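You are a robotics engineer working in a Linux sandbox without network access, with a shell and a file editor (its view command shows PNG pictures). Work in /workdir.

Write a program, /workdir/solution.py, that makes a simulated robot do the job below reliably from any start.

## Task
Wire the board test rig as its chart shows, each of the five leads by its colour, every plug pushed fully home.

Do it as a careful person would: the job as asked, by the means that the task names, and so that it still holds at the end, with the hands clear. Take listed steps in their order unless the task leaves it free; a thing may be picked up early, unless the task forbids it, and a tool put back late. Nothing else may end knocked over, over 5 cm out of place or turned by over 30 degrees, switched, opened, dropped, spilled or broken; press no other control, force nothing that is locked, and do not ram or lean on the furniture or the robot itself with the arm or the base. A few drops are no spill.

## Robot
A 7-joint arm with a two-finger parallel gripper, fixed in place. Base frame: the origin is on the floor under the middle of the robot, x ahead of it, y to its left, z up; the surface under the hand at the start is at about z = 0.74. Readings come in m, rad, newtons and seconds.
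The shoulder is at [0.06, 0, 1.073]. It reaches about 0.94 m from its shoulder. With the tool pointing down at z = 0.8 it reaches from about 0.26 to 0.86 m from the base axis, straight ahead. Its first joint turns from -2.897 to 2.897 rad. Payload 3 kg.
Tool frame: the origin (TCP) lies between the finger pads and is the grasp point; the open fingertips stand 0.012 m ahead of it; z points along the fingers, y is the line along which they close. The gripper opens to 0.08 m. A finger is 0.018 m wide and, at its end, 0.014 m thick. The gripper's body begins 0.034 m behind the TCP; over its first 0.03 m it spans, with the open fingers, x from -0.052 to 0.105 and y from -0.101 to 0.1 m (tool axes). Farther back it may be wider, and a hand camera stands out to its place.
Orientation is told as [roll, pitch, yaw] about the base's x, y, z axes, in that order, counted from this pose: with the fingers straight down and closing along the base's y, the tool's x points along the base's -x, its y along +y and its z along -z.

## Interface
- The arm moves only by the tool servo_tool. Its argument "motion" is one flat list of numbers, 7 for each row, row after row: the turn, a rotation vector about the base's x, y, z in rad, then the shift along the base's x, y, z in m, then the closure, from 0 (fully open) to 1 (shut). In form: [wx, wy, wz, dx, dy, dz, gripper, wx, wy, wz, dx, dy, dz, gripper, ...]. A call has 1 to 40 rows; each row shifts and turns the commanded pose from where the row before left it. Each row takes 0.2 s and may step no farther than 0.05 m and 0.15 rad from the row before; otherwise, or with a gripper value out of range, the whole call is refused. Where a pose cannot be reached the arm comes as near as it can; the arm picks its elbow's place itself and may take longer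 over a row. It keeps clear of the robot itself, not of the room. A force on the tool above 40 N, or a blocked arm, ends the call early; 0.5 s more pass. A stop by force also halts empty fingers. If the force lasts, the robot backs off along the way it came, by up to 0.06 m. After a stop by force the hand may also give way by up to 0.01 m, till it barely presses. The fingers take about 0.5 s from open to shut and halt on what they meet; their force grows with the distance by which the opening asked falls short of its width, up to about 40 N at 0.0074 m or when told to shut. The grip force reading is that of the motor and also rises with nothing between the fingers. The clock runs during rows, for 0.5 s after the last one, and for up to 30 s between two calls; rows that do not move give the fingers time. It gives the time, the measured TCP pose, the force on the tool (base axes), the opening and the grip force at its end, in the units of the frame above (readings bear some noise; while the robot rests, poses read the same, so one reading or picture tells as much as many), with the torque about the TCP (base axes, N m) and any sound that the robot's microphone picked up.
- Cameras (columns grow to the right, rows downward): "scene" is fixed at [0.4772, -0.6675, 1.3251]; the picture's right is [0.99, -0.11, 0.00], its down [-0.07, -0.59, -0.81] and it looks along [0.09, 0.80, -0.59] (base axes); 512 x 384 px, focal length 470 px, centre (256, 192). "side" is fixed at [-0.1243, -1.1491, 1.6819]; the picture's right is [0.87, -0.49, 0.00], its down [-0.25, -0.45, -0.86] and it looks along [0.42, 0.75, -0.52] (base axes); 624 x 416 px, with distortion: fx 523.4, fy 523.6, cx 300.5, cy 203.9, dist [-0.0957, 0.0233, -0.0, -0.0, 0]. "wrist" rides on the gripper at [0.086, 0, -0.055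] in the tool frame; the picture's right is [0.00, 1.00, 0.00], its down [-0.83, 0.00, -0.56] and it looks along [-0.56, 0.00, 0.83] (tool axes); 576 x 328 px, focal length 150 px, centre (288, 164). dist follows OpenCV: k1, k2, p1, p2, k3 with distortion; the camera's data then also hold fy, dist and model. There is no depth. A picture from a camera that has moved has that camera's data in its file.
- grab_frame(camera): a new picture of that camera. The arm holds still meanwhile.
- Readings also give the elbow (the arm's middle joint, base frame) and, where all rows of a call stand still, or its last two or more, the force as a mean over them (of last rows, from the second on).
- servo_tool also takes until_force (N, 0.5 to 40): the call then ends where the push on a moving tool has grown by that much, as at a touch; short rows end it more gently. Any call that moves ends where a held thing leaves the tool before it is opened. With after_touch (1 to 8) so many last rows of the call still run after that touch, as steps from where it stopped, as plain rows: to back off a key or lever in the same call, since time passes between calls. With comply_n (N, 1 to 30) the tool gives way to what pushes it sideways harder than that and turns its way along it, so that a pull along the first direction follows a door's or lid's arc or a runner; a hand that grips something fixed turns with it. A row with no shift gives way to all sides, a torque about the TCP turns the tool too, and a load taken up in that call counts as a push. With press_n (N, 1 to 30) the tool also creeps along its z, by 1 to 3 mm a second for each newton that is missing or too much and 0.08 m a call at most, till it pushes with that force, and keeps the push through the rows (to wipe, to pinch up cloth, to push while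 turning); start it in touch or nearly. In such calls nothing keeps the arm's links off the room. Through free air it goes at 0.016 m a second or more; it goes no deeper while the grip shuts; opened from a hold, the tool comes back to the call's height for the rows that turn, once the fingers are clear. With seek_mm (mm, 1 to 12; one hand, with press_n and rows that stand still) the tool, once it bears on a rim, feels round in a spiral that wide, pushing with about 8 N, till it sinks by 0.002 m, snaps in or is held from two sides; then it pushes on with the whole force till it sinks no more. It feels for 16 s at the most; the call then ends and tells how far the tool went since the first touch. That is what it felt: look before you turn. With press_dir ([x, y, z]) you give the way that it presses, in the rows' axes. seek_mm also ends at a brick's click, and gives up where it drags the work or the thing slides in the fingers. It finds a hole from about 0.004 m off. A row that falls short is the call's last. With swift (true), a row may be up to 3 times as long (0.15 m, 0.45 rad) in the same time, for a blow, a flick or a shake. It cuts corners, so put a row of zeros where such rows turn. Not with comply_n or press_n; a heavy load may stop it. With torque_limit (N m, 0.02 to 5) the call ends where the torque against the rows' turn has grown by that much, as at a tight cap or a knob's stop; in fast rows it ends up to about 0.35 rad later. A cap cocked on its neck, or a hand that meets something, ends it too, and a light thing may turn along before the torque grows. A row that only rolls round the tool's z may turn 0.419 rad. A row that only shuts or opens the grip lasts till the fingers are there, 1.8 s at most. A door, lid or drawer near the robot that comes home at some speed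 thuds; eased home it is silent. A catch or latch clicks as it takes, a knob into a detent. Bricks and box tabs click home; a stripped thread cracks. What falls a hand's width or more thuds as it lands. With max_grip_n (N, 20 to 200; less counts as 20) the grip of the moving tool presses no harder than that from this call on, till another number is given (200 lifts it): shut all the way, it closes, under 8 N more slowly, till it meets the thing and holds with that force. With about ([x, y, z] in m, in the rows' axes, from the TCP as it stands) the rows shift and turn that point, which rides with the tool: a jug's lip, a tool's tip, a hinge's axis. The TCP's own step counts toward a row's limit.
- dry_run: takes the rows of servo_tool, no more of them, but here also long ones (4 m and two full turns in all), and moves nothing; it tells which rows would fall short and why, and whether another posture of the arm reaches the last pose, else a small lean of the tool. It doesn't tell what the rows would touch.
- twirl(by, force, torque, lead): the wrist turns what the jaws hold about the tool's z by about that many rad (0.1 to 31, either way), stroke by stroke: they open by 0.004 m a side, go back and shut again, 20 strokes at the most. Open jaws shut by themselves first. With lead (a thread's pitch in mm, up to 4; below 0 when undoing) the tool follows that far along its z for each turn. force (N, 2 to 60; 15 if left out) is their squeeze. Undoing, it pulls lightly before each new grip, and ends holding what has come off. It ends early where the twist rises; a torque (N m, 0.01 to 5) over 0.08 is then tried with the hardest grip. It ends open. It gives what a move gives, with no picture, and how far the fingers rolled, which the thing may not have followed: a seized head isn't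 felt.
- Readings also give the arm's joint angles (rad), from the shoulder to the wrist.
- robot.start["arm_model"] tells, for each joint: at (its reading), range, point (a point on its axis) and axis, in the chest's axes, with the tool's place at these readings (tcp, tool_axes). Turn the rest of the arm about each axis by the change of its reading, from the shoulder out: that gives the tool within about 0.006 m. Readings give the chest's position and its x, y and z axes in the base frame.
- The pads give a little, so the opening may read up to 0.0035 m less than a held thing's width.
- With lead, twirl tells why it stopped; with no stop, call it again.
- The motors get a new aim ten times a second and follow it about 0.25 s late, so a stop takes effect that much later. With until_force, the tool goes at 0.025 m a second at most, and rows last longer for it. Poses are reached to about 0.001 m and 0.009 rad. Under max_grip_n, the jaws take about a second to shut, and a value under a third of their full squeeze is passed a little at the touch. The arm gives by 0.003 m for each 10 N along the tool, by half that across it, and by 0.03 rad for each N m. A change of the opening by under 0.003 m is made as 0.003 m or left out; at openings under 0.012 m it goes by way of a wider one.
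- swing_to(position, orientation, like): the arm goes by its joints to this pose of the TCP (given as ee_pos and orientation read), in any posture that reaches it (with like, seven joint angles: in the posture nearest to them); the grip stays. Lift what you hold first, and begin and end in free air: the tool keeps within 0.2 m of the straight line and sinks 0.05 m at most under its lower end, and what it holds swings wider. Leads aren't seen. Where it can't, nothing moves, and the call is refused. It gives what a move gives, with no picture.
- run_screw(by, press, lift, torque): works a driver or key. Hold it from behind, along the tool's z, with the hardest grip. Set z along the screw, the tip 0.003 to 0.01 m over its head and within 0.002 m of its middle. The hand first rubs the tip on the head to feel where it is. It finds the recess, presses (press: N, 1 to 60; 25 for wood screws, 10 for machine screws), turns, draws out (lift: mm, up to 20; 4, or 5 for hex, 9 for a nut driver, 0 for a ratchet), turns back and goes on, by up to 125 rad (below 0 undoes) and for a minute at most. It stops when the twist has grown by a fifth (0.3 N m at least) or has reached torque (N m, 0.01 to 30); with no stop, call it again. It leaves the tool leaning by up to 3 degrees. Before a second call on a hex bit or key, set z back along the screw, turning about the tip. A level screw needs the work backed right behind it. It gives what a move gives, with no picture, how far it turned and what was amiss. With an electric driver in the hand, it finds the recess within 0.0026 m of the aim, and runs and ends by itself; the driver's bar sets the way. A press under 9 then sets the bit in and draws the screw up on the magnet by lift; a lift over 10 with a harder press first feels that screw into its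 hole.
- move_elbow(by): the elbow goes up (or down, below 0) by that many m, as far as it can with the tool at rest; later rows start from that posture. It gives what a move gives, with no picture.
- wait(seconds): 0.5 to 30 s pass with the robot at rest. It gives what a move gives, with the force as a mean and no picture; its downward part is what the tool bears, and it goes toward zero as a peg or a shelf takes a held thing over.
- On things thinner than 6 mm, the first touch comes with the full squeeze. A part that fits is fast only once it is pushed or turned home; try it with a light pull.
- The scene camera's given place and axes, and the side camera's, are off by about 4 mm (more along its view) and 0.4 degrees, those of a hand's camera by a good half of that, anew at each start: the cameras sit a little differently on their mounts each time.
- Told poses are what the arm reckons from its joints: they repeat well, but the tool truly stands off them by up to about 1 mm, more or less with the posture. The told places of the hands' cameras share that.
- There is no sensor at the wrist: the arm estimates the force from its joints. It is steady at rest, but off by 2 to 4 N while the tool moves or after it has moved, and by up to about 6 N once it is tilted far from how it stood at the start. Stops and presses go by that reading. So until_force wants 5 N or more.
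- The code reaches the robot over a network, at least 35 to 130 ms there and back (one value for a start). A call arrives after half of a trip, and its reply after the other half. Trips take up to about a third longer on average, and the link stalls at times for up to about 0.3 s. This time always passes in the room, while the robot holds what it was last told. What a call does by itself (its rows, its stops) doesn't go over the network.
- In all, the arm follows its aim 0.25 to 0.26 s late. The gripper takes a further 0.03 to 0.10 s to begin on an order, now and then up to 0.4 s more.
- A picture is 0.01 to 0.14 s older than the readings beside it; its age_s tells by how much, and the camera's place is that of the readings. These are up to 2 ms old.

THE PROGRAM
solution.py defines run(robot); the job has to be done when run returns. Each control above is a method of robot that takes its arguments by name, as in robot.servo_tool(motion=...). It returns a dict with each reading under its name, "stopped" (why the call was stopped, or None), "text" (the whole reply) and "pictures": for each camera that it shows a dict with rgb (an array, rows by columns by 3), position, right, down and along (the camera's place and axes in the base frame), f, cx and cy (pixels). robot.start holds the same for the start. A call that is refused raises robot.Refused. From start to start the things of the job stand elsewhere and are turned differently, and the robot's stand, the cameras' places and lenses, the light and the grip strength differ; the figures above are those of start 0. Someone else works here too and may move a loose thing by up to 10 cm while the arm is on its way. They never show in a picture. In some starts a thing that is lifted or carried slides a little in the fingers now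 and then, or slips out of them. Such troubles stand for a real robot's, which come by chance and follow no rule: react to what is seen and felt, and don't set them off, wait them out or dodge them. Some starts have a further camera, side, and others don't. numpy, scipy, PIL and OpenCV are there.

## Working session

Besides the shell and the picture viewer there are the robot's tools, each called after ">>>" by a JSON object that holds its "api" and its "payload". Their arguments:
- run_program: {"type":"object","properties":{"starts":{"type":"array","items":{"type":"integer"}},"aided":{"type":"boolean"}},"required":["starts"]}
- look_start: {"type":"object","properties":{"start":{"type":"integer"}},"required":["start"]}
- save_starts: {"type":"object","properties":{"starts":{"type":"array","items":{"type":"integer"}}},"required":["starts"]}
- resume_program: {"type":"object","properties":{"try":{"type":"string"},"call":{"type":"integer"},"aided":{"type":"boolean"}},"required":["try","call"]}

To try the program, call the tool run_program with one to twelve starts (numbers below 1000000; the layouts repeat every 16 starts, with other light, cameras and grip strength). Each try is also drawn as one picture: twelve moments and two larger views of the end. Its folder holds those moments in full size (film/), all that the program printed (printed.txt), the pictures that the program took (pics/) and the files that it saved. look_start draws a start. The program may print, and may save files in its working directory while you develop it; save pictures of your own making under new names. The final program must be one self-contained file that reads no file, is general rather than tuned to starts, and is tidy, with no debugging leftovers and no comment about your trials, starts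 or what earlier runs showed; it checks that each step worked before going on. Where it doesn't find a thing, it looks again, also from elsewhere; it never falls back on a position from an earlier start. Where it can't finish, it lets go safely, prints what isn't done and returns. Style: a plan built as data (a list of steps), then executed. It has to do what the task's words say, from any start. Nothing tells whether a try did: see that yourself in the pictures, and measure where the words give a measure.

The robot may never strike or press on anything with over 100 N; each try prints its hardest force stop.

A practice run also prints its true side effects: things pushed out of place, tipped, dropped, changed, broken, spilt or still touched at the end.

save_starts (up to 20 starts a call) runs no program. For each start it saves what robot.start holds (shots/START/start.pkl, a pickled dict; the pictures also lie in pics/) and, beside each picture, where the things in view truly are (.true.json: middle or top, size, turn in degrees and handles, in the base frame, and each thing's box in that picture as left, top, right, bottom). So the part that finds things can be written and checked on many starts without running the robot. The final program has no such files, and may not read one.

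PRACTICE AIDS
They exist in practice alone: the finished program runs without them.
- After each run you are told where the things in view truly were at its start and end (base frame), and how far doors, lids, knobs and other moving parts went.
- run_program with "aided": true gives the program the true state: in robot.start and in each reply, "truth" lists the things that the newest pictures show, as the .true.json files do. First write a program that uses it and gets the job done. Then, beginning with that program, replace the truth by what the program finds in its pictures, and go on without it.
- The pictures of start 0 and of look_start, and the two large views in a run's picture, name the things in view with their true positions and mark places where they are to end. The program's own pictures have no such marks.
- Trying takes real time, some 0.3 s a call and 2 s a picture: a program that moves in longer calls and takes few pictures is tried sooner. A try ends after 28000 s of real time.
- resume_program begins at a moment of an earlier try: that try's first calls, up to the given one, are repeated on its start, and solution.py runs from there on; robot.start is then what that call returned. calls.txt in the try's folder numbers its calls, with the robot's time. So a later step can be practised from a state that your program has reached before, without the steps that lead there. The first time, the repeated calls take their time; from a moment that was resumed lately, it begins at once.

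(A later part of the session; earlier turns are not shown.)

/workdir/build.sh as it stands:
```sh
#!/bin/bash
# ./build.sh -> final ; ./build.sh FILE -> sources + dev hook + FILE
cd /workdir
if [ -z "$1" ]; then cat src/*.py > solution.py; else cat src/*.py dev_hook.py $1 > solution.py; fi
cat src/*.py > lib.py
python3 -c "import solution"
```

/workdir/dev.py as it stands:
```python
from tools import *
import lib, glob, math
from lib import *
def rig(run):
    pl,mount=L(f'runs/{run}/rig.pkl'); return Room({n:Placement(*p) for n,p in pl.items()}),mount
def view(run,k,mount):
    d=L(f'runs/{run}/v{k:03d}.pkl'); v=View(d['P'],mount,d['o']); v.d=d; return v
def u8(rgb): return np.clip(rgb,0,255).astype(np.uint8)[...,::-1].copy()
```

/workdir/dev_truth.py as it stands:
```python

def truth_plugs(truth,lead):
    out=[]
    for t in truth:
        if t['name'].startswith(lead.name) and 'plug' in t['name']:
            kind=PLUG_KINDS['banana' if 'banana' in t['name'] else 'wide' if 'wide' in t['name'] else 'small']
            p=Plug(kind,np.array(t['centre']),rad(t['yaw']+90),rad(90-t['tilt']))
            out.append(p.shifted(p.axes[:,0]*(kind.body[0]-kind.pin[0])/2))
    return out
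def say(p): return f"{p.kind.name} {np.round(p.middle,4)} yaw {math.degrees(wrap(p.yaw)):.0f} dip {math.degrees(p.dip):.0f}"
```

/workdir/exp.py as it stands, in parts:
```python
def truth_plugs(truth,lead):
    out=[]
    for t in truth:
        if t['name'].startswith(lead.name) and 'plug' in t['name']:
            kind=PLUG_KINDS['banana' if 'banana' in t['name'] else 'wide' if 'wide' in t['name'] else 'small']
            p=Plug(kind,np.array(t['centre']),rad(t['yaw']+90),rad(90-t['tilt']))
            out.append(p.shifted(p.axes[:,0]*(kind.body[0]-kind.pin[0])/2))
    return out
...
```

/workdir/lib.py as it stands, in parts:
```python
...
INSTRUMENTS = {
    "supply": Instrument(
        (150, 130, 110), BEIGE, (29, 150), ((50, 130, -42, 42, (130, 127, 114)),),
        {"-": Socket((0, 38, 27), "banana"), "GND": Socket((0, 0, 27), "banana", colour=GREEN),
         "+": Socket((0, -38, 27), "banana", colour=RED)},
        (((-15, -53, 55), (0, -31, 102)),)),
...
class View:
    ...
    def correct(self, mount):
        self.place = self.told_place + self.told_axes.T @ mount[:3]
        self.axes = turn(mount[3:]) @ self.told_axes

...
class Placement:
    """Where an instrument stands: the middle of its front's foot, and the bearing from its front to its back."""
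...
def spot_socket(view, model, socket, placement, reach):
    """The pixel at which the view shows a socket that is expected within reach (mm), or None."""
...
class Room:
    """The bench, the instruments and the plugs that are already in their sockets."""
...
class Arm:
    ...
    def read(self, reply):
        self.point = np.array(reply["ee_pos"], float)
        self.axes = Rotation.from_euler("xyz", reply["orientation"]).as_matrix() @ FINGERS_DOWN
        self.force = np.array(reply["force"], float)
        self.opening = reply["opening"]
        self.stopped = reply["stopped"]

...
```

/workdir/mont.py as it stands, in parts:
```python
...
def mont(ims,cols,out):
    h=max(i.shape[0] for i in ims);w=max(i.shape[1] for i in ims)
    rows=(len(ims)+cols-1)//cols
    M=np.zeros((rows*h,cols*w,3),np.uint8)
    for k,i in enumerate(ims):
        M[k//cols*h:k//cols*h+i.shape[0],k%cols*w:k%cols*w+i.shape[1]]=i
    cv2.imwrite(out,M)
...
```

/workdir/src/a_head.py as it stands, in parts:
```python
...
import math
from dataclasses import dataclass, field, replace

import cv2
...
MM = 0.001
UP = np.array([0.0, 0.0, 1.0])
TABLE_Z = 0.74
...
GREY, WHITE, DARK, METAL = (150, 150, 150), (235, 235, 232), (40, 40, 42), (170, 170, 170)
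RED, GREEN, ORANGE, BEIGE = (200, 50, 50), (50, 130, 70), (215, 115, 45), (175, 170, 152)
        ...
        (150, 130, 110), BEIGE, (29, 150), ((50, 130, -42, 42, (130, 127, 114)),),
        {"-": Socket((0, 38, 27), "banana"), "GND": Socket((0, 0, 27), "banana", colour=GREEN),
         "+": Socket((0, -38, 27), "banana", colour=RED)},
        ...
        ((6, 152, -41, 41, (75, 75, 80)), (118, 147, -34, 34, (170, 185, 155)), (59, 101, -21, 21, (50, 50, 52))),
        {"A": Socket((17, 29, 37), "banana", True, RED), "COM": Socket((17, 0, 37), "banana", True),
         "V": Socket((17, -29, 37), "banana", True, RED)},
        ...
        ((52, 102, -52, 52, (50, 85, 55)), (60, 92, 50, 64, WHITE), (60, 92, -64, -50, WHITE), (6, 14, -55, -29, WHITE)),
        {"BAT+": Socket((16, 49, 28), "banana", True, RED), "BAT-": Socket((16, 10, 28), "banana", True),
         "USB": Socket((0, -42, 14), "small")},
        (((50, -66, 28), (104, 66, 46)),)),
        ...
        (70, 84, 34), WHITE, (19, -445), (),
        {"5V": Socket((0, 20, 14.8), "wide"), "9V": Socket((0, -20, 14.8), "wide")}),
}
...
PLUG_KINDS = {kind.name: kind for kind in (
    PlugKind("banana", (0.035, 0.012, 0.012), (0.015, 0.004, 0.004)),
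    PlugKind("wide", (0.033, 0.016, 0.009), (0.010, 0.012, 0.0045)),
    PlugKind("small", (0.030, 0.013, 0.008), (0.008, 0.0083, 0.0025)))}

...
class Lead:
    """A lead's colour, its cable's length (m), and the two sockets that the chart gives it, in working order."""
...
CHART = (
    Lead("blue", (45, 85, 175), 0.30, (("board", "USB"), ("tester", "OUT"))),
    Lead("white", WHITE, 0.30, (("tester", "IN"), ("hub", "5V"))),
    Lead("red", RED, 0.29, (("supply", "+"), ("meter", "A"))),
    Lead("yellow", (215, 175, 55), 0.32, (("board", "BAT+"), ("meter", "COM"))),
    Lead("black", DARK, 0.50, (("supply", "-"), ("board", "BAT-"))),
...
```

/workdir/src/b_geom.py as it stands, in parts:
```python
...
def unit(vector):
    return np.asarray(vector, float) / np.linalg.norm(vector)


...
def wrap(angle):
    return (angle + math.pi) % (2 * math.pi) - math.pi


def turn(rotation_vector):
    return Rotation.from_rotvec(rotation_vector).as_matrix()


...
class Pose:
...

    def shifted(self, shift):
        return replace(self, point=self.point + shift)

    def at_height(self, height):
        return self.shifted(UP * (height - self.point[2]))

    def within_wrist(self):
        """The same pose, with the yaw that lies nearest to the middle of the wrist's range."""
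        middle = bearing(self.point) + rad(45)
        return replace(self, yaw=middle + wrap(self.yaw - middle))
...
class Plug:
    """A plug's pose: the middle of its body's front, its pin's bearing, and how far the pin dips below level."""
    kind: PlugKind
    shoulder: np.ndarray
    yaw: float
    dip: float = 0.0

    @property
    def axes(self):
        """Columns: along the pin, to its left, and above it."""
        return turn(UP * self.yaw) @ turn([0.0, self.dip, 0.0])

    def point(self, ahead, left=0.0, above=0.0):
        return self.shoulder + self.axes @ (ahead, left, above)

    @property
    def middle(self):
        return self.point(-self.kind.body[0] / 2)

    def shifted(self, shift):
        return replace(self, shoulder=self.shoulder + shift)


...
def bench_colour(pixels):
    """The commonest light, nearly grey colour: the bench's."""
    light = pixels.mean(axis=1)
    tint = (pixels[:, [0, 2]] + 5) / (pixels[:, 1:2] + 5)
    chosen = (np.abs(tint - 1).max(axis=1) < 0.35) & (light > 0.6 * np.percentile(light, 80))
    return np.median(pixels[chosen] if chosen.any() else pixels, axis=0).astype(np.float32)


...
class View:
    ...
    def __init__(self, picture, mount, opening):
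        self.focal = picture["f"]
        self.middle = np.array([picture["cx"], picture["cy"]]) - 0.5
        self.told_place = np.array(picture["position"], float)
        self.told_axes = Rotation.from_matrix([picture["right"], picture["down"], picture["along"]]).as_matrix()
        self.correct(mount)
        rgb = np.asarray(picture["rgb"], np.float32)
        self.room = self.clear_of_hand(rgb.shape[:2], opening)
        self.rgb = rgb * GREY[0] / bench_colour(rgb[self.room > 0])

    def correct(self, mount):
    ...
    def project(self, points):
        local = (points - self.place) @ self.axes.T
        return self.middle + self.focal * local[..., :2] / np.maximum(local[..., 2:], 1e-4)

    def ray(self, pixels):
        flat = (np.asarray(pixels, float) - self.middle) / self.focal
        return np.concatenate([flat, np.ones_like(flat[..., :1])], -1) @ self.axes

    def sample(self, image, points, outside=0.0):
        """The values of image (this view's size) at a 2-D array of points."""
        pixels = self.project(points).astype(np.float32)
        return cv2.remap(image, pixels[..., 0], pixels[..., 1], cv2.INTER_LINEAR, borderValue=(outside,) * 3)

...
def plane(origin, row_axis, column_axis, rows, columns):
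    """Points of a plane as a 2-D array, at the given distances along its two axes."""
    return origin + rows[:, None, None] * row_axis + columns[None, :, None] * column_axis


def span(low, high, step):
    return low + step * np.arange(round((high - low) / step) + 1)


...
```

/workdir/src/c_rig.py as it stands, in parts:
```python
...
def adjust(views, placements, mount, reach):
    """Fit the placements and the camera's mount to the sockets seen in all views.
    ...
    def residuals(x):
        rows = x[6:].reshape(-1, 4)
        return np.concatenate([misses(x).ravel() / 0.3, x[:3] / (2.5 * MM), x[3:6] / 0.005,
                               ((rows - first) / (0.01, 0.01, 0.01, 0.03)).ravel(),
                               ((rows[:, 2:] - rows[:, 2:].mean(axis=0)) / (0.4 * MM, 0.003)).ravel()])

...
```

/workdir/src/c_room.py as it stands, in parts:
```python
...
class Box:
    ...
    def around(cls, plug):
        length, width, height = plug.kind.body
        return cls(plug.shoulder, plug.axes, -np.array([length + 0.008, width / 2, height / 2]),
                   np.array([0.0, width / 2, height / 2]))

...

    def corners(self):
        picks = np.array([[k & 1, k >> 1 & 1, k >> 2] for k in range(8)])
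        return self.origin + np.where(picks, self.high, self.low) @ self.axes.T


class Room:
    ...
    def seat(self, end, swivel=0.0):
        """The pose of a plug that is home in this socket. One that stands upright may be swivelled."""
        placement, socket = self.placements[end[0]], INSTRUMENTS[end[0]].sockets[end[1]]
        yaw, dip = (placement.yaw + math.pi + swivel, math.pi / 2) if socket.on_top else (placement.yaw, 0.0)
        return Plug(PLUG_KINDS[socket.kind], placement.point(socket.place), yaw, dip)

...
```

```bash
cd /workdir && python3 - <<'E'
s=open('src/b_geom.py').read()
s=s.replace('''    """A plug's pose: the middle of its body's front, its pin's bearing, and how far the pin dips below level."""''','''    """A plug's pose: the middle of its body's front, its pin's bearing and dip below level, and its roll."""''')
s=s.replace('''    dip: float = 0.0

    @property
    def axes(self):
        """Columns: along the pin, to its left, and above it."""
        return turn(UP * self.yaw) @ turn([0.0, self.dip, 0.0])
''','''    dip: float = 0.0
    roll: float = 0.0

    @cached_property
    def axes(self):
        """Columns: along the pin, to its left, and above it."""
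        return Rotation.from_euler("xyz", (self.roll, self.dip, self.yaw)).as_matrix()
''')
s=s.replace('''    def shifted(self, shift):
        return replace(self, shoulder=self.shoulder + shift)
''','''    def shifted(self, shift):
        return replace(self, shoulder=self.shoulder + shift)

    @classmethod
    def about(cls, kind, middle, *angles):
        """The plug whose body has its middle there."""
        plug = cls(kind, np.asarray(middle, float), *angles)
        return plug.shifted(plug.axes[:, 0] * kind.body[0] / 2)
''')
s=s.replace('''        self.rgb = rgb * GREY[0] / bench_colour(rgb[self.room > 0])
''','''        gain = GREY[0] / bench_colour(rgb[self.room > 0])
        self.rgb, self.brightest = rgb * gain, 248 * gain.mean()
''')
s=s.replace("[-0.003, -0.036)","[-0.003, -0.036)")
open('src/b_geom.py','w').write(s)
s=open('src/a_head.py').read()
s=s.replace("from dataclasses import dataclass, field, replace\n","from dataclasses import dataclass, replace\nfrom functools import cached_property\n")
s=s.replace('''(0.033, 0.016, 0.009), (0.010, 0.012, 0.0045)''','''(0.032, 0.016, 0.009), (0.011, 0.012, 0.0045)''').replace('''(0.030, 0.013, 0.008), (0.008, 0.0083, 0.0025)''','''(0.031, 0.013, 0.008), (0.007, 0.0083, 0.0025)''')
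s=s.replace("(45, 85, 175)","(58, 88, 157)").replace("(215, 175, 55)","(203, 165, 37)").replace('Lead("red", RED,','Lead("red", (173, 49, 45),')
open('src/a_head.py','w').write(s)
s=open('src/c_room.py').read()
s=s.replace('''    def corners(self):
        picks = np.array([[k & 1, k >> 1 & 1, k >> 2] for k in range(8)])
        return self.origin + np.where(picks, self.high, self.low) @ self.axes.T
''','''    def is_hit(self, place, rays, margin):
        """Which of the rays from place pass through the box."""
        start, inverse = (place - self.origin) @ self.axes, 1 / (rays @ self.axes + 1e-9)
        first, second = (self.low - margin - start) * inverse, (self.high + margin - start) * inverse
        return np.maximum(np.minimum(first, second).max(axis=-1), 0.0) < np.maximum(first, second).min(axis=-1)
''')
open('src/c_room.py','w').write(s)
E
cat > src/f_plugs.py <<'E'

# ---------------------------------------------------------------- seeing plugs

WORK_AREA = Box(np.zeros(3), np.eye(3), np.array([-0.40, -0.62, -0.002]), np.array([0.16, 0.42, 0.0]))
EDGE_BLUR = 0.55


def chroma(rgb):
    """Hue and saturation as one complex number."""
    red, green, blue = np.moveaxis(np.asarray(rgb, np.float32), -1, 0)
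    return ((red - green) + 1j * (green - blue)) / (np.maximum(np.maximum(red, green), blue) + 15)


class Picture:
    """A view with what is known of the room: where it shows the bench, and how each lead's colour stands out."""

    def __init__(self, view, room):
        self.view = view
        rows, columns = view.room.shape
        pixels = np.stack(np.meshgrid(np.arange(0.5, columns, 2), np.arange(0.5, rows, 2)), -1)
        rays = view.ray(pixels)

        def full_size(mask):
            return cv2.resize(mask.astype(np.uint8), (columns, rows), interpolation=cv2.INTER_NEAREST) > 0

        hits = [box.is_hit(view.place, rays, 0.003) for box in room.fixtures]
        area = replace(WORK_AREA, origin=room.row.foot, axes=room.row.axes).is_hit(view.place, rays, 0.0)
        self.off_chart = full_size(area & ~hits[0]) & (view.room > 0)
        self.bench = full_size(area & ~np.any(hits, axis=0)) & (view.room > 0)
        self.chroma = chroma(cv2.GaussianBlur(view.rgb, (0, 0), 0.4))
        self.light = view.rgb.mean(axis=2)
        self.likenesses = {}

    @cached_property
    def bench_light(self):
        """How bright the bare bench would be at each pixel."""
        shown = self.bench & (np.abs(self.chroma) < 0.15)
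        light = self.light
        for band in (0.45, 0.2, 0.12):
            weight = shown.astype(np.float32)
            sums = sum(share * cv2.GaussianBlur(np.dstack([light * weight, weight])[::2, ::2], (0, 0), blur)
                       for share, blur in ((1.0, 6), (0.01, 20)))
            level = cv2.resize((sums[..., 0] + 1e-5 * GREY[0]) / (sums[..., 1] + 1e-5), light.shape[::-1])
            shown &= np.abs(light / level - 1) < band
        return level

    def likeness(self, lead):
        """For each pixel how much it looks like the lead (0 to 1), and whether that can be told there."""
        if lead.name not in self.likenesses:
            plain = np.clip((0.3 - np.abs(self.chroma)) / 0.15, 0, 1)
            if lead.colour == DARK:
                level = 0.9 * self.bench_light
                found = (level - self.light) / (0.62 * level) * plain, self.bench
            elif lead.colour == WHITE:
                level = self.bench_light
                rise = np.clip(self.view.brightest - level, 0.14 * level, 0.45 * level)
                found = (self.light - level) / rise * plain, self.bench
            else:
                share = self.chroma / chroma(lead.colour)
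                found = share.real * np.clip((0.45 - np.abs(np.angle(share))) / 0.15, 0, 1), self.off_chart
            self.likenesses[lead.name] = np.clip(found[0], 0, 1.1).astype(np.float32), found[1]
        return self.likenesses[lead.name]


def sweep(pictures, lead, points):
    """How much the points look like the lead in all the pictures that show them; 0 if fewer than two do."""
    total, least, count = 0.0, 1.0, 0
    for picture in pictures:
        likeness, known = picture.likeness(lead)
        shown = picture.view.sample(known.astype(np.float32), points) > 0.7
        value = picture.view.sample(likeness, points)
        total, least, count = total + value * shown, np.minimum(least, np.where(shown, value, 1.0)), count + shown
    return np.where(count >= 2, (total / np.maximum(count, 1) + least) / 2, 0.0).astype(np.float32)


def bar_filter(angle, cell):
    """A filter that answers to a plug's body lying at that angle from the rows' axis, and not to a cable."""
    rows, columns = np.meshgrid(*[span(-20, 20, cell)] * 2, indexing="ij")
    along = np.abs(rows * math.cos(angle) + columns * math.sin(angle))
    across = np.abs(columns * math.cos(angle) - rows * math.sin(angle))
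    core, edges, flanks = across < 2.5, (across >= 2.5) & (across < 6), (across > 9) & (across < 13)
    parts = [(part & (along < 14)).astype(np.float32) for part in (core, edges, flanks)]
    return sum(weight * part / part.sum() for weight, part in zip((0.2, 0.8, -0.5), parts))


def thick_spots(pictures, lead, room, count=5):
    """The likeliest places of the lead's plugs, each as (middle, bearing of its length)."""
    cell, angles = 2.0, np.radians(np.arange(0, 180, 15))
    rows, columns = (span(low / MM, high / MM, cell) * MM for low, high in zip(WORK_AREA.low[:2], WORK_AREA.high[:2]))
    back, left, _ = room.row.axes.T
    filters = [bar_filter(angle, cell) for angle in angles]
    spots = []
    for height in (0.007, 0.017, 0.028, 0.04, 0.052, 0.065, 0.08):
        points = plane(room.row.foot + UP * height, back, left, rows, columns)
        image = sweep(pictures, lead, points)
        answers = np.array([cv2.filter2D(image, -1, kernel) for kernel in filters])
        best = answers.max(axis=0)
        for cell_at in map(tuple, np.argwhere((best > 0.25) & (best == ndimage.maximum_filter(best, 9)))):
            spots.append((best[cell_at], points[cell_at], room.row.yaw + angles[answers[:, cell_at[0], cell_at[1]].argmax()]))
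    kept = []
    for _, middle, yaw in sorted(spots, key=lambda spot: -spot[0]):
        if all(np.linalg.norm((middle - other) * (1, 1, 0.5)) > 0.018 for other, _ in kept):
            kept.append((middle, yaw))
    return kept[:count]


def soft_quads(pixels, quads):
    """How much each of the convex quadrangles covers each pixel, with blurred edges."""
    sides = np.roll(quads, -1, axis=1) - quads
    normals = sides[..., ::-1] * (-1, 1) / (np.linalg.norm(sides, axis=-1, keepdims=True) + 1e-9)
    normals *= np.sign(np.einsum("qd,qd->q", quads[:, 2] - quads[:, 0], normals[:, 0]) + 1e-12)[:, None, None]
    inside = normals @ pixels.T - np.einsum("qsd,qsd->qs", normals, quads)[..., None]
    steps = 0.5 + 0.5 * np.tanh(inside / (2 * EDGE_BLUR))
    return np.maximum(steps[:, :2] + steps[:, 2:] - 1, 0).prod(axis=1)


def plug_parts(plug, view, pixels):
    """How much the body's three visible faces, the cable's end and the pin cover each pixel, and the faces' normals."""
    length, width, height = plug.kind.body
    half, middle = np.array([length, width, height]) / 2, np.array([-length / 2, 0.0, 0.0])
    eye = (view.place - plug.shoulder) @ plug.axes
    facing = np.diag(np.where(eye > middle, 1.0, -1.0))
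    ring = np.array([(-1, -1), (-1, 1), (1, 1), (1, -1)])
    quads = [middle + (facing[k] + ring @ np.eye(3)[[k - 1, k - 2]]) * half for k in range(3)]
    shown = [abs(eye[k] - middle[k]) > half[k] for k in range(3)]
    across = unit([0.0, eye[2], -eye[1]])
    pin = np.abs(across[1:]) @ plug.kind.pin[1:] / 2 if plug.kind.name != "banana" else plug.kind.pin[1] / 2
    for (near, wide), (far, narrow) in (((-length, 0.0033), (-length - 0.011, 0.0023)),
                                        ((-length - 0.011, 0.002), (-length - 0.02, 0.002)),
                                        ((0.0, pin), (plug.kind.pin[0], pin))):
        quads.append([across * radius + (x, 0, 0)
                      for x, radius in ((near, -wide), (near, wide), (far, narrow), (far, -narrow))])
    cover = soft_quads(pixels, view.project(plug.shoulder + np.array(quads) @ plug.axes.T))
    faces = cover[:3] * np.array(shown)[:, None]
    free = np.maximum(1 - faces.sum(axis=0), 0)
    return np.vstack([faces, (cover[3] + cover[4]) * free, cover[5] * free]), facing @ plug.axes.T


class Evidence:
    """The pixels round a plug in some pictures, and how well a pose of the plug explains them."""

    def __init__(self, pictures, lead, plug, radius=0.014):
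        self.lead, self.patches = lead, []
        for picture in pictures:
            view = picture.view
            likeness, known = picture.likeness(lead)
            mask = np.zeros(known.shape, np.uint8)
            for point in (plug.middle + plug.axes[:, 0] * ahead for ahead in np.linspace(-0.026, 0.026, 9)):
                depth = (point - view.place) @ view.axes[2]
                if depth > 0.03:
                    centre = tuple(int(x) for x in view.project(point).round())
                    cv2.circle(mask, centre, math.ceil(radius * view.focal / depth), 1, -1)
            rows, columns = np.nonzero(mask & known)
            if len(rows) > 0.3 * mask.sum() > 0:
                self.patches.append((view, np.stack([columns, rows], -1).astype(float), likeness[rows, columns]))

    def misses(self, plug):
        """What is left of each pixel when every part of the plug is given the shade that suits it best."""
        left = []
        for view, pixels, values in self.patches:
            parts, normals = plug_parts(plug, view, pixels)
            if self.lead.colour == WHITE:
                usual = np.array([*np.clip(normals[:, 2] * 1.2, 0.0, 0.9), 0.6, 0.3, 0.0])
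                firmness = np.array([3.0, 3.0, 3.0, 10.0, 1.0, 30.0])
            else:
                usual, firmness = np.array([0.95, 0.95, 0.95, 0.9, 0.0, 0.0]), np.array([30.0, 30, 30, 60, 20, 30])
            parts = np.vstack([parts, 1 - parts.sum(axis=0)])
            shades = np.linalg.solve(parts @ parts.T + np.diag(firmness), parts @ values + firmness * usual)
            left += [values - shades @ parts, np.sqrt(firmness) * (shades - usual)]
        return np.concatenate(left)

    def score(self, plug):
        """The share of the pictures' variation that this pose explains."""
        total = sum(((values - values.mean()) ** 2).sum() for _, _, values in self.patches)
        return 1 - (self.misses(plug) ** 2).sum() / max(total, 1.0) if self.patches else -1.0

    def fit(self, make, start, leeway):
        """The best plug make(x) for numbers x near start; leeway tells how far each may stray."""
        def residuals(x):
            return np.concatenate([self.misses(make(start + x * leeway)), 0.5 * x])

        if not self.patches:
            return make(start)
        found = least_squares(residuals, np.zeros(len(start)), loss="soft_l1", f_scale=0.25, max_nfev=25,
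                              ftol=1e-4, xtol=1e-3, diff_step=None)
        return make(start + found.x * leeway)


def fit_free(evidence, plug):
    """The pose near this one that explains the evidence best."""
    return evidence.fit(lambda x: Plug.about(plug.kind, x[:3], *x[3:]),
                        np.array([*plug.middle, plug.yaw, plug.dip, plug.roll]), np.array([0.01] * 3 + [0.4] * 3))


def fit_lying(evidence, plug, table):
    """The same for a plug that lies flat on the bench."""
    height = table + plug.kind.body[2] / 2
    return evidence.fit(lambda x: Plug.about(plug.kind, (x[0], x[1], height), x[2]),
                        np.array([*plug.middle[:2], plug.yaw]), np.array([0.01, 0.01, 0.4]))


def identify(pictures, lead, guess, room):
    """The best reading of a guessed plug, of any of the lead's kinds and either way round. Gives (score, plug)."""
    kinds = {room.seat(end).kind for end in lead.ends}
    plug = fit_free(Evidence(pictures, lead, guess, 0.017), guess)
    evidence = Evidence(pictures, lead, plug)
    readings = [fit_free(evidence, Plug.about(kind, plug.middle, *angles)) for kind in kinds
                for angles in ((plug.yaw, plug.dip, plug.roll), (plug.yaw + math.pi, -plug.dip, -plug.roll))]
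    plug = max(readings, key=evidence.score)
    lying = fit_lying(evidence, plug, room.table)
    evidence.dbg = sorted(round(evidence.score(r), 2) for r in readings)[::-1], round(evidence.score(lying), 3), plug
    identify.dbg = evidence.dbg
    if evidence.score(lying) > evidence.score(plug) - 0.025:
        plug = lying
    return evidence.score(plug), plug

E
./build.sh exp.py; cat >> dev.py <<'E'
import time
exec(open('dev_truth.py').read().split('def run')[0].split('\n',1)[1] if False else open('dev_truth.py').read())
def tags(run):
    out={}
    for f in sorted(glob.glob(f'runs/{run}/v*.pkl')): out.setdefault(L(f)['tag'],[]).append(int(f[-7:-4]))
    return out
def err(p,T):
    t=min(T,key=lambda t:np.linalg.norm(t.middle-p.middle))
    c=lambda q:q.point((q.kind.pin[0]-q.kind.body[0])/2)
    return t,((p.shoulder-t.shoulder)@t.axes*1000).round(1),round(math.degrees(wrap(p.yaw-t.yaw)),1)
def draw(im,v,p,col=(0,255,0),s=1,o=(0,0)):
    L_,w,h=p.kind.body
    for z in (h/2,):
        q=np.array([p.point(a,b,z) for a,b in ((0,-w/2),(0,w/2),(-L_,w/2),(-L_,-w/2))])
        cv2.polylines(im,[(((v.project(q)-o+0.5)*s-0.5)*16).astype(np.int32)],True,col,1,cv2.LINE_AA,4)
    cv2.polylines(im,[(((v.project(np.array([p.point(0),p.point(p.kind.pin[0])]))-o+0.5)*s-0.5)*16).astype(np.int32)],False,col,1,cv2.LINE_AA,4)
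E
cat > t.py <<'E'
from dev import *
ims=[]
for run in ('011_start18','012_start4','012_start25','012_start26','012_start30'):
    room,mount=rig(run); t0=time.time(); P=[Picture(view(run,k,mount),room) for k in range(15,19)]; t1=time.time()
    for lead in CHART:
        t2=time.time(); S=thick_spots(P,lead,room); T=truth_plugs(P[1].view.d['truth'],lead)
        print(run,lead.name,[((m-min(T,key=lambda t:np.linalg.norm(t.middle-m)).middle)*1000).round().astype(int).tolist() for m,y in S],round(time.time()-t2,1))
    if run[-2:] in ('18','t4','25'):
        p=P[1]; ims+=[u8(p.view.rgb*np.where(p.bench,1,0.5)[...,None])[:260],u8(np.dstack([p.likeness(CHART[k])[0]*p.likeness(CHART[k])[1] for k in (4,1,3)])*230)[:260]]
print(t1-t0); mont(ims,2,'v/m.png')
E
python3 t.py
```

```text
011_start18 blue [[-1, -1, 3], [0, 0, 3], [146, -21, 3], [102, 6, 3]] 0.9
011_start18 white [[0, 1, 3], [0, 0, 3], [103, -26, 3], [68, -16, 3], [114, -27, 3]] 1.0
011_start18 red [[3, -4, 1], [3, -4, 1], [177, 136, 34], [134, 179, 34], [242, 91, 22]] 1.0
011_start18 yellow [[1, 1, 1], [0, 4, 1], [6, -24, 22], [9, -22, 22], [83, -112, 1]] 1.0
011_start18 black [[4, -3, 1], [3, -3, 1], [-13, -4, 22], [-37, 57, 1], [-28, 43, 1]] 0.9
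012_start4 blue [[-1, 1, 2], [-1, 0, 2], [74, -92, 2], [67, -136, 2], [47, -114, 2]] 0.9
012_start4 white [[-2, -1, 2], [1, -1, 2], [135, -68, 2], [114, -47, 2], [35, -12, 2]] 1.0
012_start4 red [[2, -1, 0], [2, -1, 0], [161, 145, 33], [119, 188, 33], [-140, 43, 0]] 0.8
012_start4 yellow [[-1, 2, 0], [-1, 1, 0], [32, -87, 0], [75, -22, 0], [9, -84, 0]] 0.8
012_start4 black [[3, -4, 0], [3, -4, 0], [-141, 113, 0], [-113, 84, 0], [-63, 46, 0]] 0.8
012_start25 blue [[-1, 0, 2], [-2, 1, 2], [53, -146, 2], [20, -73, 2]] 0.8
012_start25 white [[1, 0, 2], [2, 1, 2]] 0.9
012_start25 red [[-1, -3, 0], [-1, 0, 0], [43, 22, 0], [154, -145, 33], [166, -133, 21]] 0.9
012_start25 yellow [[0, 3, 0], [-1, 2, 0]] 0.9
012_start25 black [[-2, -3, 0], [-1, -3, 0], [33, 255, 0], [39, 237, 0], [33, 219, 10]] 0.9
012_start26 blue [[-2, 1, 1], [-1, 1, 1], [125, -74, 1]] 1.0
012_start26 white [[0, 1, 1], [-3, 3, 1]] 1.0
012_start26 red [[2, -2, -1], [2, -2, -1], [103, 175, 32], [61, 217, 32], [168, 126, 20]] 0.9
012_start26 yellow [[0, 2, -1], [-1, 3, -1], [55, -142, -1], [58, -108, -1]] 0.9
012_start26 black [[0, -2, -1], [0, -1, -1], [-5, -15, 20], [-216, 142, -1], [-196, 150, -1]] 0.9
012_start30 blue [[-4, 1, 0], [-4, 0, 0], [116, -102, 0], [-15, -14, 21], [87, -108, 0]] 0.9
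012_start30 white [[-2, 0, 0], [-1, 0, 0]] 0.9
012_start30 red [[3, -1, -2], [3, -2, -2], [143, 33, 31], [100, 76, 31], [208, -15, 19]] 0.8
012_start30 yellow [[-5, -1, -2], [-6, 1, -2]] 0.9
012_start30 black [[3, -1, -2], [2, -2, -2], [-152, 62, -2], [-138, 45, -2], [-127, 31, -2]] 0.8
0.25370287895202637
```

View /workdir/v/m.png

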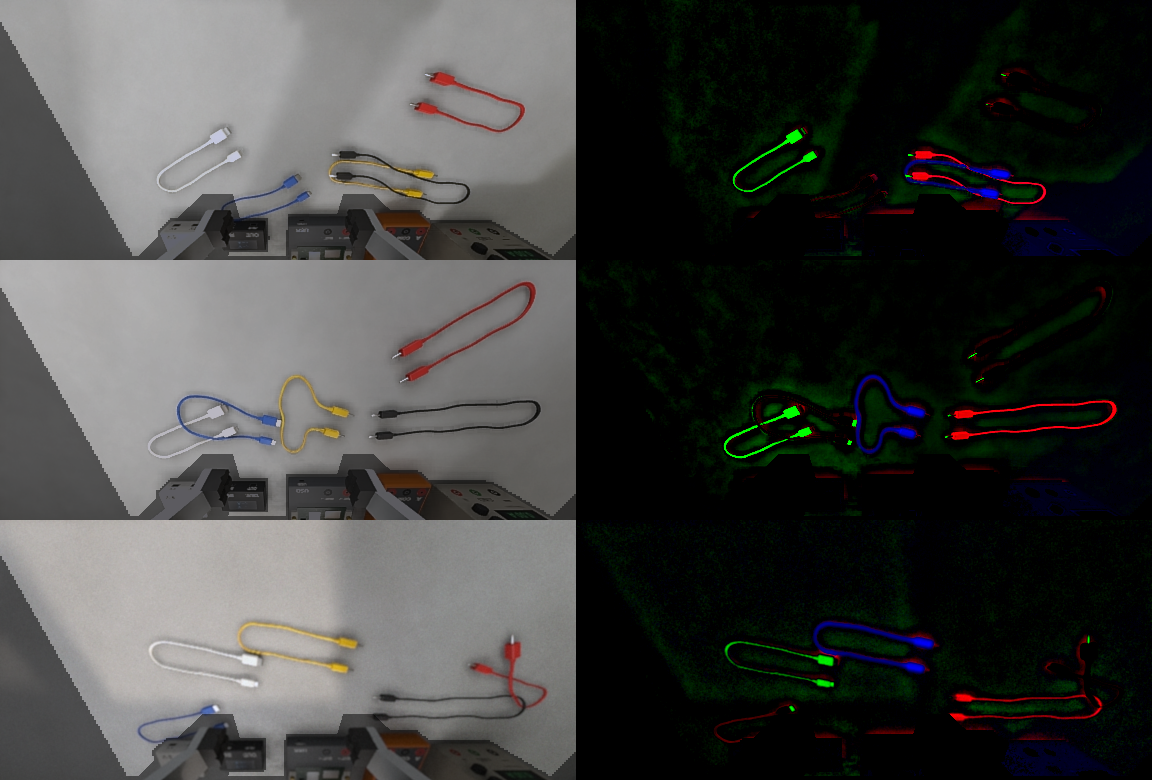

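```bash
cd /workdir && cat > t.py <<'E'
from dev import *
ims=[]
for run in ('011_start18','012_start26'):
    room,mount=rig(run); G=tags(run)
    for lead in CHART:
        for k in G['hover '+lead.name]:
            v=view(run,k,mount); T=truth_plugs(v.d['truth'],lead); p=min(T,key=lambda t:np.linalg.norm(t.middle[:2]-v.d['p'][:2]))
            z=room.table+p.kind.body[2]*0.9
            pts=plane(np.array([*p.shoulder[:2],z]),p.axes[:,1],p.axes[:,0],span(15,-15,-0.2)*MM,span(-55,20,0.2)*MM)
            im=u8(v.sample(v.rgb,pts))
            for x in range(-50,20,10): cv2.line(im,(int((x+55)*5),0),(int((x+55)*5),30 if x else 45),(0,255,0),1)
            for y in (-5,5): cv2.line(im,(0,int((15-y)*5)),(20,int((15-y)*5)),(0,255,0),1)
            ims.append(im)
mont(ims,3,'v/m.png')
E
python3 t.py
```

```text
(no output)
```

View /workdir/v/m.png

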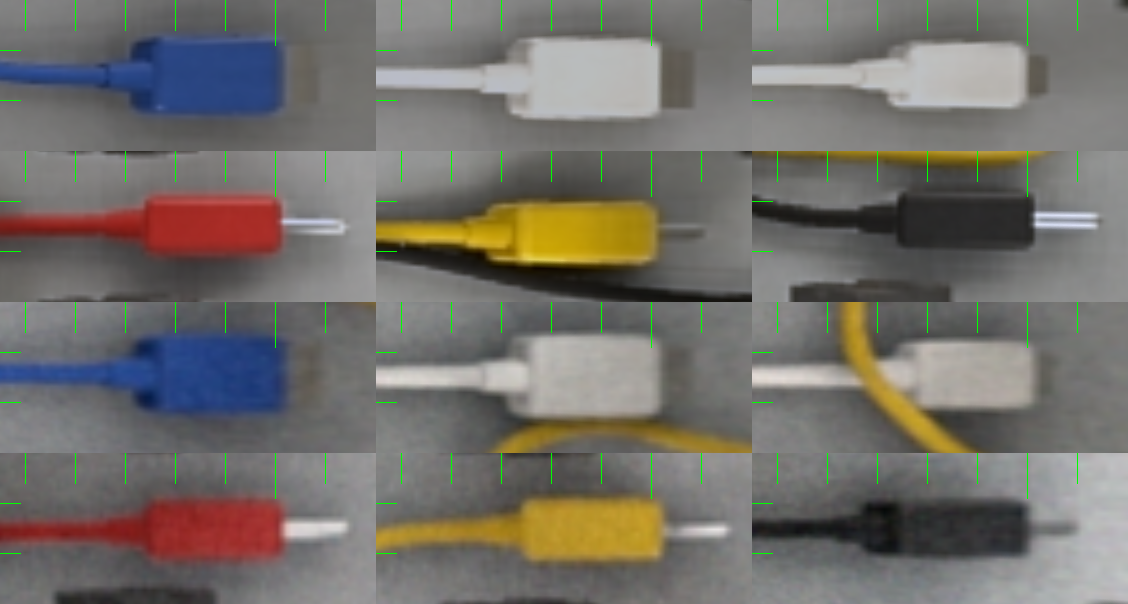

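```bash
cd /workdir && python3 - <<'E'
s=open('src/a_head.py').read()
s=s.replace("(0.035, 0.012, 0.012), (0.015,","(0.028, 0.012, 0.012), (0.014,").replace("(0.032, 0.016, 0.009), (0.011,","(0.025, 0.016, 0.009), (0.010,").replace("(0.031, 0.013, 0.008)","(0.023, 0.013, 0.008)")
open('src/a_head.py','w').write(s)
s=open('src/f_plugs.py').read()
s=s.replace("((-length, 0.0033), (-length - 0.011, 0.0023))","((-length, 0.003), (-length - 0.008, 0.0025))").replace("((-length - 0.011, 0.002), (-length - 0.02, 0.002))","((-length - 0.008, 0.0019), (-length - 0.02, 0.0019))")
s=s.replace("(along < 14)","(along < 11)").replace("span(-20, 20, cell)","span(-18, 18, cell)").replace("np.linspace(-0.026, 0.026, 9)","np.linspace(-0.021, 0.021, 8)")
open('src/f_plugs.py','w').write(s)
s=open('src/c_room.py').read()
s=s.replace("length + 0.008, width","length + 0.012, width")
open('src/c_room.py','w').write(s)
s=open('dev_truth.py').read()
s=s.replace("(kind.body[0]-kind.pin[0])/2","(kind.body[0]+0.008-kind.pin[0])/2")
open('dev_truth.py','w').write(s)
E
./build.sh exp.py; cat > t.py <<'E'
from dev import *
for run in ('011_start18','012_start4','012_start25','012_start26','012_start30'):
    room,mount=rig(run); G=tags(run); P=[Picture(view(run,k,mount),room) for k in range(15,19)]
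    for lead in CHART:
        S=thick_spots(P,lead,room,4); T=truth_plugs(P[1].view.d['truth'],lead); C=[Picture(view(run,k,mount),room) for k in G['close '+lead.name]]
        line=f'{run[-2:]} {lead.name:6s}'
        for i,(m,y) in enumerate(S):
            t0=time.time(); sc,p=identify(P,lead,Plug.about(room.seat(lead.ends[0]).kind,m,y),room); t,e,a=err(p,T)
            if i>1: line+=f' F{sc:.2f}'; continue
            line+=f" |{sc:.2f}{'' if p.kind==t.kind else 'KIND'}{'' if abs(a)<20 else 'FLIP'}"
            sc,p=identify(C,lead,p,room); t,e,a=err(p,T); d=identify.dbg
            line+=f" {p.kind.name[0]}{'' if p.kind==t.kind else 'KIND'} {d[0][0]:.2f}/{d[0][1]:.2f}/{d[1]:.2f} {e.tolist()} {a} d{math.degrees(d[2].dip):.0f} r{math.degrees(d[2].roll):.0f}"
        print(line,round(time.time()-t0,1))
E
python3 t.py
```

```text
18 blue   |0.90KIND w 0.94/0.91/0.93 [-1.0, 0.5, 0.2] 0.3 d3 r-3 |0.93 s 0.91/0.87/0.89 [-2.3, 0.3, -0.3] 0.9 d0 r29 F0.50 F0.41 0.6
18 white  |0.79 w 0.88/0.84/0.87 [-1.0, -0.3, 0.2] 0.5 d5 r-0 |0.80 s 0.85/0.82/0.84 [-1.6, 1.0, -0.3] 1.6 d5 r-3 F0.34 F0.30 0.5
18 red    |0.89 b 0.95/0.74/0.94 [-1.1, 0.0, -0.3] -0.1 d1 r7 |0.93 b 0.94/0.74/0.93 [-0.5, 0.3, -0.3] -0.6 d3 r12 F0.59 F0.47 0.3
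18 yellow |0.84 b 0.88/0.70/0.87 [-2.4, -2.2, -0.3] -1.1 d-2 r7 |0.85 b 0.89/0.70/0.88 [-2.0, -1.5, -0.3] -1.6 d-1 r3 F0.85 F0.84 0.4
18 black  |0.85 b 0.85/0.68/0.85 [-0.7, 0.9, -0.3] -0.6 d4 r-6 |0.82 b 0.84/0.69/0.83 [-0.8, 0.1, -0.3] -0.5 d13 r-0 F0.82 F0.15 0.4
t4 blue   |0.92KIND w 0.94/0.90/0.94 [-1.0, -0.0, -1.0] -0.4 d-1 r-7 |0.92 s 0.92/0.92/0.91 [-1.2, 0.4, -1.5] -0.1 d-1 r29 F0.22 F0.07 0.8
t4 white  |0.81 s 0.83/0.79/0.80 [-1.1, -0.6, -2.3] -1.3 d1 r-25 |0.80 w 0.87/0.84/0.86 [0.3, 0.6, -1.0] 0.6 d4 r-12 F0.31 F0.64 0.7
t4 red    |0.92 b 0.95/0.73/0.94 [0.1, -0.7, -1.5] -0.5 d3 r4 |0.92 b 0.96/0.74/0.94 [-0.1, -1.0, -1.5] -0.4 d3 r16 F0.43 F0.40 0.3
t4 yellow |0.93 b 0.95/0.76/0.94 [-1.3, -0.5, -1.5] -0.4 d-1 r-7 |0.91 b 0.94/0.74/0.93 [-1.5, 0.4, -1.5] 1.6 d0 r-11 F0.02 F-0.53 0.4
t4 black  |0.84 b 0.88/0.69/0.87 [-0.5, -1.1, -1.5] -1.3 d5 r6 |0.82 b 0.85/0.64/0.83 [-0.5, -0.7, -1.5] -0.8 d6 r11 F0.26 F0.29 0.5
25 blue   |0.90KIND w 0.94/0.92/0.93 [-0.5, 0.8, -0.5] -0.0 d1 r-5 |0.89 s 0.91/0.85/0.89 [-1.3, -0.0, -1.0] -0.8 d3 r-22 F-0.20 F-0.27 0.7
25 white  |0.93 sKIND 0.91/0.90/0.90 [-0.5, -1.6, -1.0] -1.1 d-2 r-11 |0.90 s 0.88/0.82/0.88 [-0.4, -0.5, -1.0] 0.7 d1 r7 0.4
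25 red    |0.92 b 0.94/0.73/0.92 [-1.0, 0.5, -1.0] 0.5 d7 r12 |0.88 b 0.94/0.72/0.91 [-0.6, -0.1, -1.4] 0.2 d6 r7 F0.02 F0.58 0.2
25 yellow |0.91 b 0.95/0.77/0.92 [-0.7, -0.2, -1.9] -2.5 d4 r-16 |0.92 b 0.95/0.76/0.94 [-1.7, 0.6, -1.0] -0.4 d2 r-10 0.4
25 black  |0.89 b 0.89/0.70/0.88 [-0.7, -2.0, -1.0] -1.0 d10 r21 |0.90 b 0.87/0.68/0.83 [-1.5, 1.2, -5.1] 5.7 d12 r38 F0.90 F-0.28 0.4
26 blue   |0.91KIND w 0.94/0.91/0.93 [-0.3, 0.5, -1.1] 0.0 d1 r-6 |0.91 s 0.92/0.85/0.90 [-0.6, 0.1, -1.6] -0.0 d3 r-22 F0.00 0.5
26 white  |0.84KIND w 0.92/0.89/0.91 [-0.0, 1.0, -1.1] 1.6 d-2 r-2 |0.87 s 0.88/0.86/0.87 [1.0, 1.4, -1.6] 2.2 d-3 r-4 0.4
26 red    |0.92 b 0.95/0.75/0.93 [-1.6, -0.5, -1.6] 0.7 d1 r14 |0.90 b 0.95/0.76/0.94 [-1.6, -0.1, -1.6] 0.7 d1 r8 F0.62 F0.49 0.3
26 yellow |0.89 b 0.95/0.75/0.95 [-0.4, 0.5, -1.6] 0.6 d1 r-8 |0.89 b 0.96/0.76/0.93 [-0.4, 0.8, -1.6] 1.2 d1 r-20 F-0.32 F-0.21 0.6
26 black  |0.89 b 0.91/0.72/0.90 [-1.9, -1.1, -1.6] -0.3 d0 r19 |0.82 b 0.88/0.65/0.86 [-2.4, 1.1, -1.6] 1.2 d-2 r13 F-0.09 F0.02 0.3
30 blue   |0.92 s 0.92/0.92/0.91 [0.2, 0.4, -2.5] -1.0 d0 r26 |0.92KIND w 0.94/0.91/0.94 [1.2, 0.6, -2.0] -0.2 d5 r-15 F0.91 F0.03 0.4
30 white  |0.82 w 0.92/0.90/0.91 [1.6, 0.6, -2.0] 1.0 d1 r0 |0.86 s 0.75/0.71/0.74 [1.3, 0.6, -2.5] 1.4 d2 r5 0.5
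30 red    |0.90 b 0.95/0.74/0.94 [-1.2, 0.2, -2.5] 0.1 d-2 r6 |0.93 b 0.95/0.72/0.93 [-0.9, 0.5, -2.5] 0.2 d-3 r11 F0.58 F0.44 0.4
30 yellow |0.89 b 0.93/0.73/0.93 [0.3, 0.1, -2.5] -0.9 d2 r-5 |0.91 b 0.94/0.72/0.92 [0.4, -0.8, -2.5] -0.5 d3 r-19 0.3
30 black  |0.82 b 0.91/0.71/0.88 [-1.2, 1.2, -5.5] 0.7 d1 r8 |0.80 b 0.85/0.62/0.81 [-1.4, 0.9, -5.2] 1.2 d2 r21 F0.13 F0.12 0.6
```

```bash
cd /workdir && cat > t.py <<'E'
from dev import *
runs=('011_start18','012_start4','012_start25','012_start26','012_start30','009_start0')
keys=[(n,s) for n,m in INSTRUMENTS.items() for s in m.sockets]
S=[];X0=[]
for r,run in enumerate(runs):
    room,mount=rig(run); X0.append([*mount,*room.row.foot[:2],room.row.yaw])
    for k in range(3,35 if r<5 else 20):
        v=view(run,k,mount)
        for j,(n,s) in enumerate(keys):
            px=spot_socket(v,INSTRUMENTS[n],INSTRUMENTS[n].sockets[s],room.placements[n],3)
            if px is not None: S.append((r,v,j,px))
X0=np.array(X0); N=np.array([np.add(INSTRUMENTS[n].sockets[s].place,(*INSTRUMENTS[n].row_place,0)) for n,s in keys],float)
def res(x):
    A=x[:54].reshape(6,9); D=x[54:].reshape(-1,3); out=[]
    for r,v,j,px in S:
        v.correct(A[r,:6]); out.append(v.project(Placement(np.array([*A[r,6:8],0.74]),A[r,8]).point(N[j]+D[j]*1000))-px)
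    return np.concatenate([np.ravel(out)/0.3,(A[:,:3]/0.002).ravel(),(A[:,3:6]/0.004).ravel(),D.ravel()/0.003,(A[:,8]-np.round(A[:,8]/(np.pi/4))*np.pi/4)/0.001])
f=least_squares(res,np.concatenate([X0.ravel(),np.zeros(N.size)]),loss='soft_l1',x_scale=MM,max_nfev=8)
A=f.x[:54].reshape(6,9); D=f.x[54:].reshape(-1,3)*1000
print(len(S),np.median(np.abs(f.fun[:2*len(S)]))*0.3)
print((A[:,:6]*1000).round(1)); print((X0[:,:6]*1000).round(1)); print(A[:,6:])
for j,k in enumerate(keys): print(k,(N[j]+D[j]).round(1),D[j].round(1),sum(s[2]==j for s in S))
E
python3 t.py
```

```text
186 0.14000212914088195
[[-0.8 -2.8 -1.7 -1.4  2.1 -6.9]
 [-0.7 -2.   0.2  2.  -0.5  3. ]
 [ 0.7  0.4  2.6  0.3  0.5  1. ]
 [ 2.1  0.3 -1.9 -0.6 -0.4  2.4]
 [ 0.7 -3.  -0.6 -1.4  2.4  2.1]
 [-0.8 -0.1 -0.8 -0.3  4.3  0.4]]
[[-0.8 -2.6 -1.9 -1.3  2.1 -6.9]
 [-0.9 -2.7  0.8  1.8 -0.5  3.2]
 [ 0.7  0.1  2.7  0.2  0.5  1. ]
 [ 2.  -0.5 -1.1 -0.6 -0.6  2.6]
 [ 0.7 -3.9  0.6 -1.7  2.4  2.1]
 [-0.7 -0.2 -1.  -0.2  4.3  0.3]]
[[ 0.5139  0.5698  0.7841]
 [ 0.4432  0.5699  0.7824]
 [ 0.6657  0.1401 -0.0018]
 [ 0.4069  0.6055  0.7841]
 [ 0.4415  0.5704  0.7843]
 [ 0.6656  0.1902 -0.0001]]
('supply', '-') [ 28.5 188.   26.2] [-0.5 -0.  -0.8] 8
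('supply', 'GND') [ 28.6 150.   26.3] [-0.4  0.  -0.7] 12
('supply', '+') [ 28.7 112.1  26.3] [-0.3  0.1 -0.7] 12
('meter', 'A') [17.  29.  36.7] [ 0.   0.  -0.3] 13
('meter', 'COM') [17.   0.1 36.6] [ 0.   0.1 -0.4] 12
('meter', 'V') [ 17.3 -29.   36.6] [ 0.3  0.  -0.4] 13
('board', 'BAT+') [  24.7 -111.7   29. ] [-0.3 -0.7  1. ] 21
('board', 'BAT-') [  25.1 -149.9   28.4] [0.1 0.1 0.4] 14
('board', 'USB') [   8.8 -201.9   13.6] [-0.2  0.1 -0.4] 13
('tester', 'OUT') [  19.1 -302.9   13.4] [ 0.1  0.1 -0.6] 17
('tester', 'IN') [  19.2 -346.9   13.3] [ 0.2  0.1 -0.7] 21
('hub', '5V') [  19.4 -425.    14.1] [ 0.4 -0.  -0.7] 18
('hub', '9V') [  19.4 -465.    14.2] [ 0.4 -0.  -0.6] 12
```

```bash
cd /workdir && python3 - <<'E'
s=open('src/a_head.py').read()
for a,b in (("38, 27)","38, 26.2)"),("(0, 0, 27)","(0, 0, 26.2)"),("29, 37)","29, 36.5)"),("(17, 0, 37)","(17, 0, 36.5)"),("(16, 49, 28)","(16, 48.2, 28.5)"),("(16, 10, 28)","(16, 10, 28.5)"),("-42, 14)","-42, 13.3)"),("22, 14)","22, 13.3)"),("20, 14.8)","20, 14.2)")):
    assert a in s; s=s.replace(a,b)
open('src/a_head.py','w').write(s)
s=open('src/c_rig.py').read()
s=s.replace("((rows - first) / (0.01, 0.01, 0.01, 0.03)).ravel(),","((rows - first) / (0.01, 0.01, 0.01, 0.03)).ravel(), [(rows[:, 2].mean() - TABLE_Z) / (0.5 * MM)],")
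open('src/c_rig.py','w').write(s)
E
./build.sh exp.py; cat > t.py <<'E'
from dev import *
from collections import defaultdict
R=defaultdict(list)
for run in ('011_start18','012_start4','012_start25','012_start26','012_start30'):
    room,mount=rig(run); G=tags(run)
    pl,mount,c=adjust([view(run,k,mount) for k in range(3,15)],room.placements,mount,3); room=Room(pl); print(run,(mount*1000).round(1),room.table,c)
    pickle.dump(({n:(p.foot,p.yaw) for n,p in pl.items()},mount),open(f'runs/{run}/rig.pkl','wb'))
    for lead in CHART:
        C=[Picture(view(run,k,mount),room) for k in G['close '+lead.name]]
        for t in truth_plugs(C[0].view.d['truth'],lead):
            ev=Evidence(C,lead,t); k=t.kind
            p=ev.fit(lambda x:Plug.about(replace(k,body=(x[3],x[4],k.body[2])),(x[0],x[1],room.table+k.body[2]/2),x[2]),np.array([*t.middle[:2],t.yaw,*k.body[:2]]),np.array([.01,.01,.4,.01,.01]))
            R[lead.name,k.name].append([*(np.array(p.kind.body[:2])*1000),*((p.shoulder-t.shoulder)@t.axes*1000)[:2]])
for k,r in R.items(): r=np.array(r); print(k,r.mean(0).round(1),r.std(0).round(1),r[:,1].round(1))
E
python3 t.py
```

```text
011_start18 [-0.8 -2.6 -1.7 -2.6  1.9 -7.7] 0.7399952442566808 {'supply': 5, 'meter': 7, 'board': 8, 'tester': 5, 'hub': 4}
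012_start4 [-0.8 -1.8  0.3  0.5 -1.   2.8] 0.739992021097376 {'supply': 6, 'meter': 6, 'board': 7, 'tester': 5, 'hub': 5}
012_start25 [0.7 0.4 2.3 0.7 0.3 1.5] 0.7401226258258061 {'supply': 6, 'meter': 6, 'board': 5, 'tester': 6, 'hub': 5}
012_start26 [ 2.3  0.3 -1.7 -2.3  1.4  2.4] 0.739700870552168 {'supply': 5, 'meter': 6, 'board': 7, 'tester': 7, 'hub': 6}
012_start30 [ 0.7 -2.6 -0.6 -1.   2.5  2.2] 0.7399910568925269 {'supply': 5, 'meter': 5, 'board': 7, 'tester': 7, 'hub': 5}
('blue', 'wide') [25.4 15.1 -0.2  0.4] [0.3 0.1 0.7 0.2] [15.2 15.  15.2 15.1 14.9]
('blue', 'small') [24.8 11.4 -0.5  0.3] [0.4 0.2 0.8 0.2] [11.6 11.1 11.5 11.1 11.5]
('white', 'wide') [24.9 15.2  0.1  0.2] [0.6 0.4 0.8 0.5] [15.3 15.1 14.5 15.8 15.1]
('white', 'small') [22.9 12.  -0.2  0.6] [0.5 0.8 1.  0.8] [12.9 10.9 11.2 13.  11.9]
('red', 'banana') [28.  10.5 -0.8 -0.2] [0.6 0.4 0.6 0.5] [10.9 10.2 11.2 10.3 10.  10.7 10.7  9.9 10.8 10.1]
('yellow', 'banana') [27.9 10.9 -0.9 -0.2] [0.7 1.  0.7 0.9] [13.1 12.5 11.1 10.4 10.9  9.6 10.8 10.  10.8 10.2]
('black', 'banana') [27.4 10.4 -1.3 -0.3] [0.6 0.9 0.6 0.5] [12.7 11.1 10.6 10.1 10.4  9.1 10.5  9.8 10.5  9.5]
```

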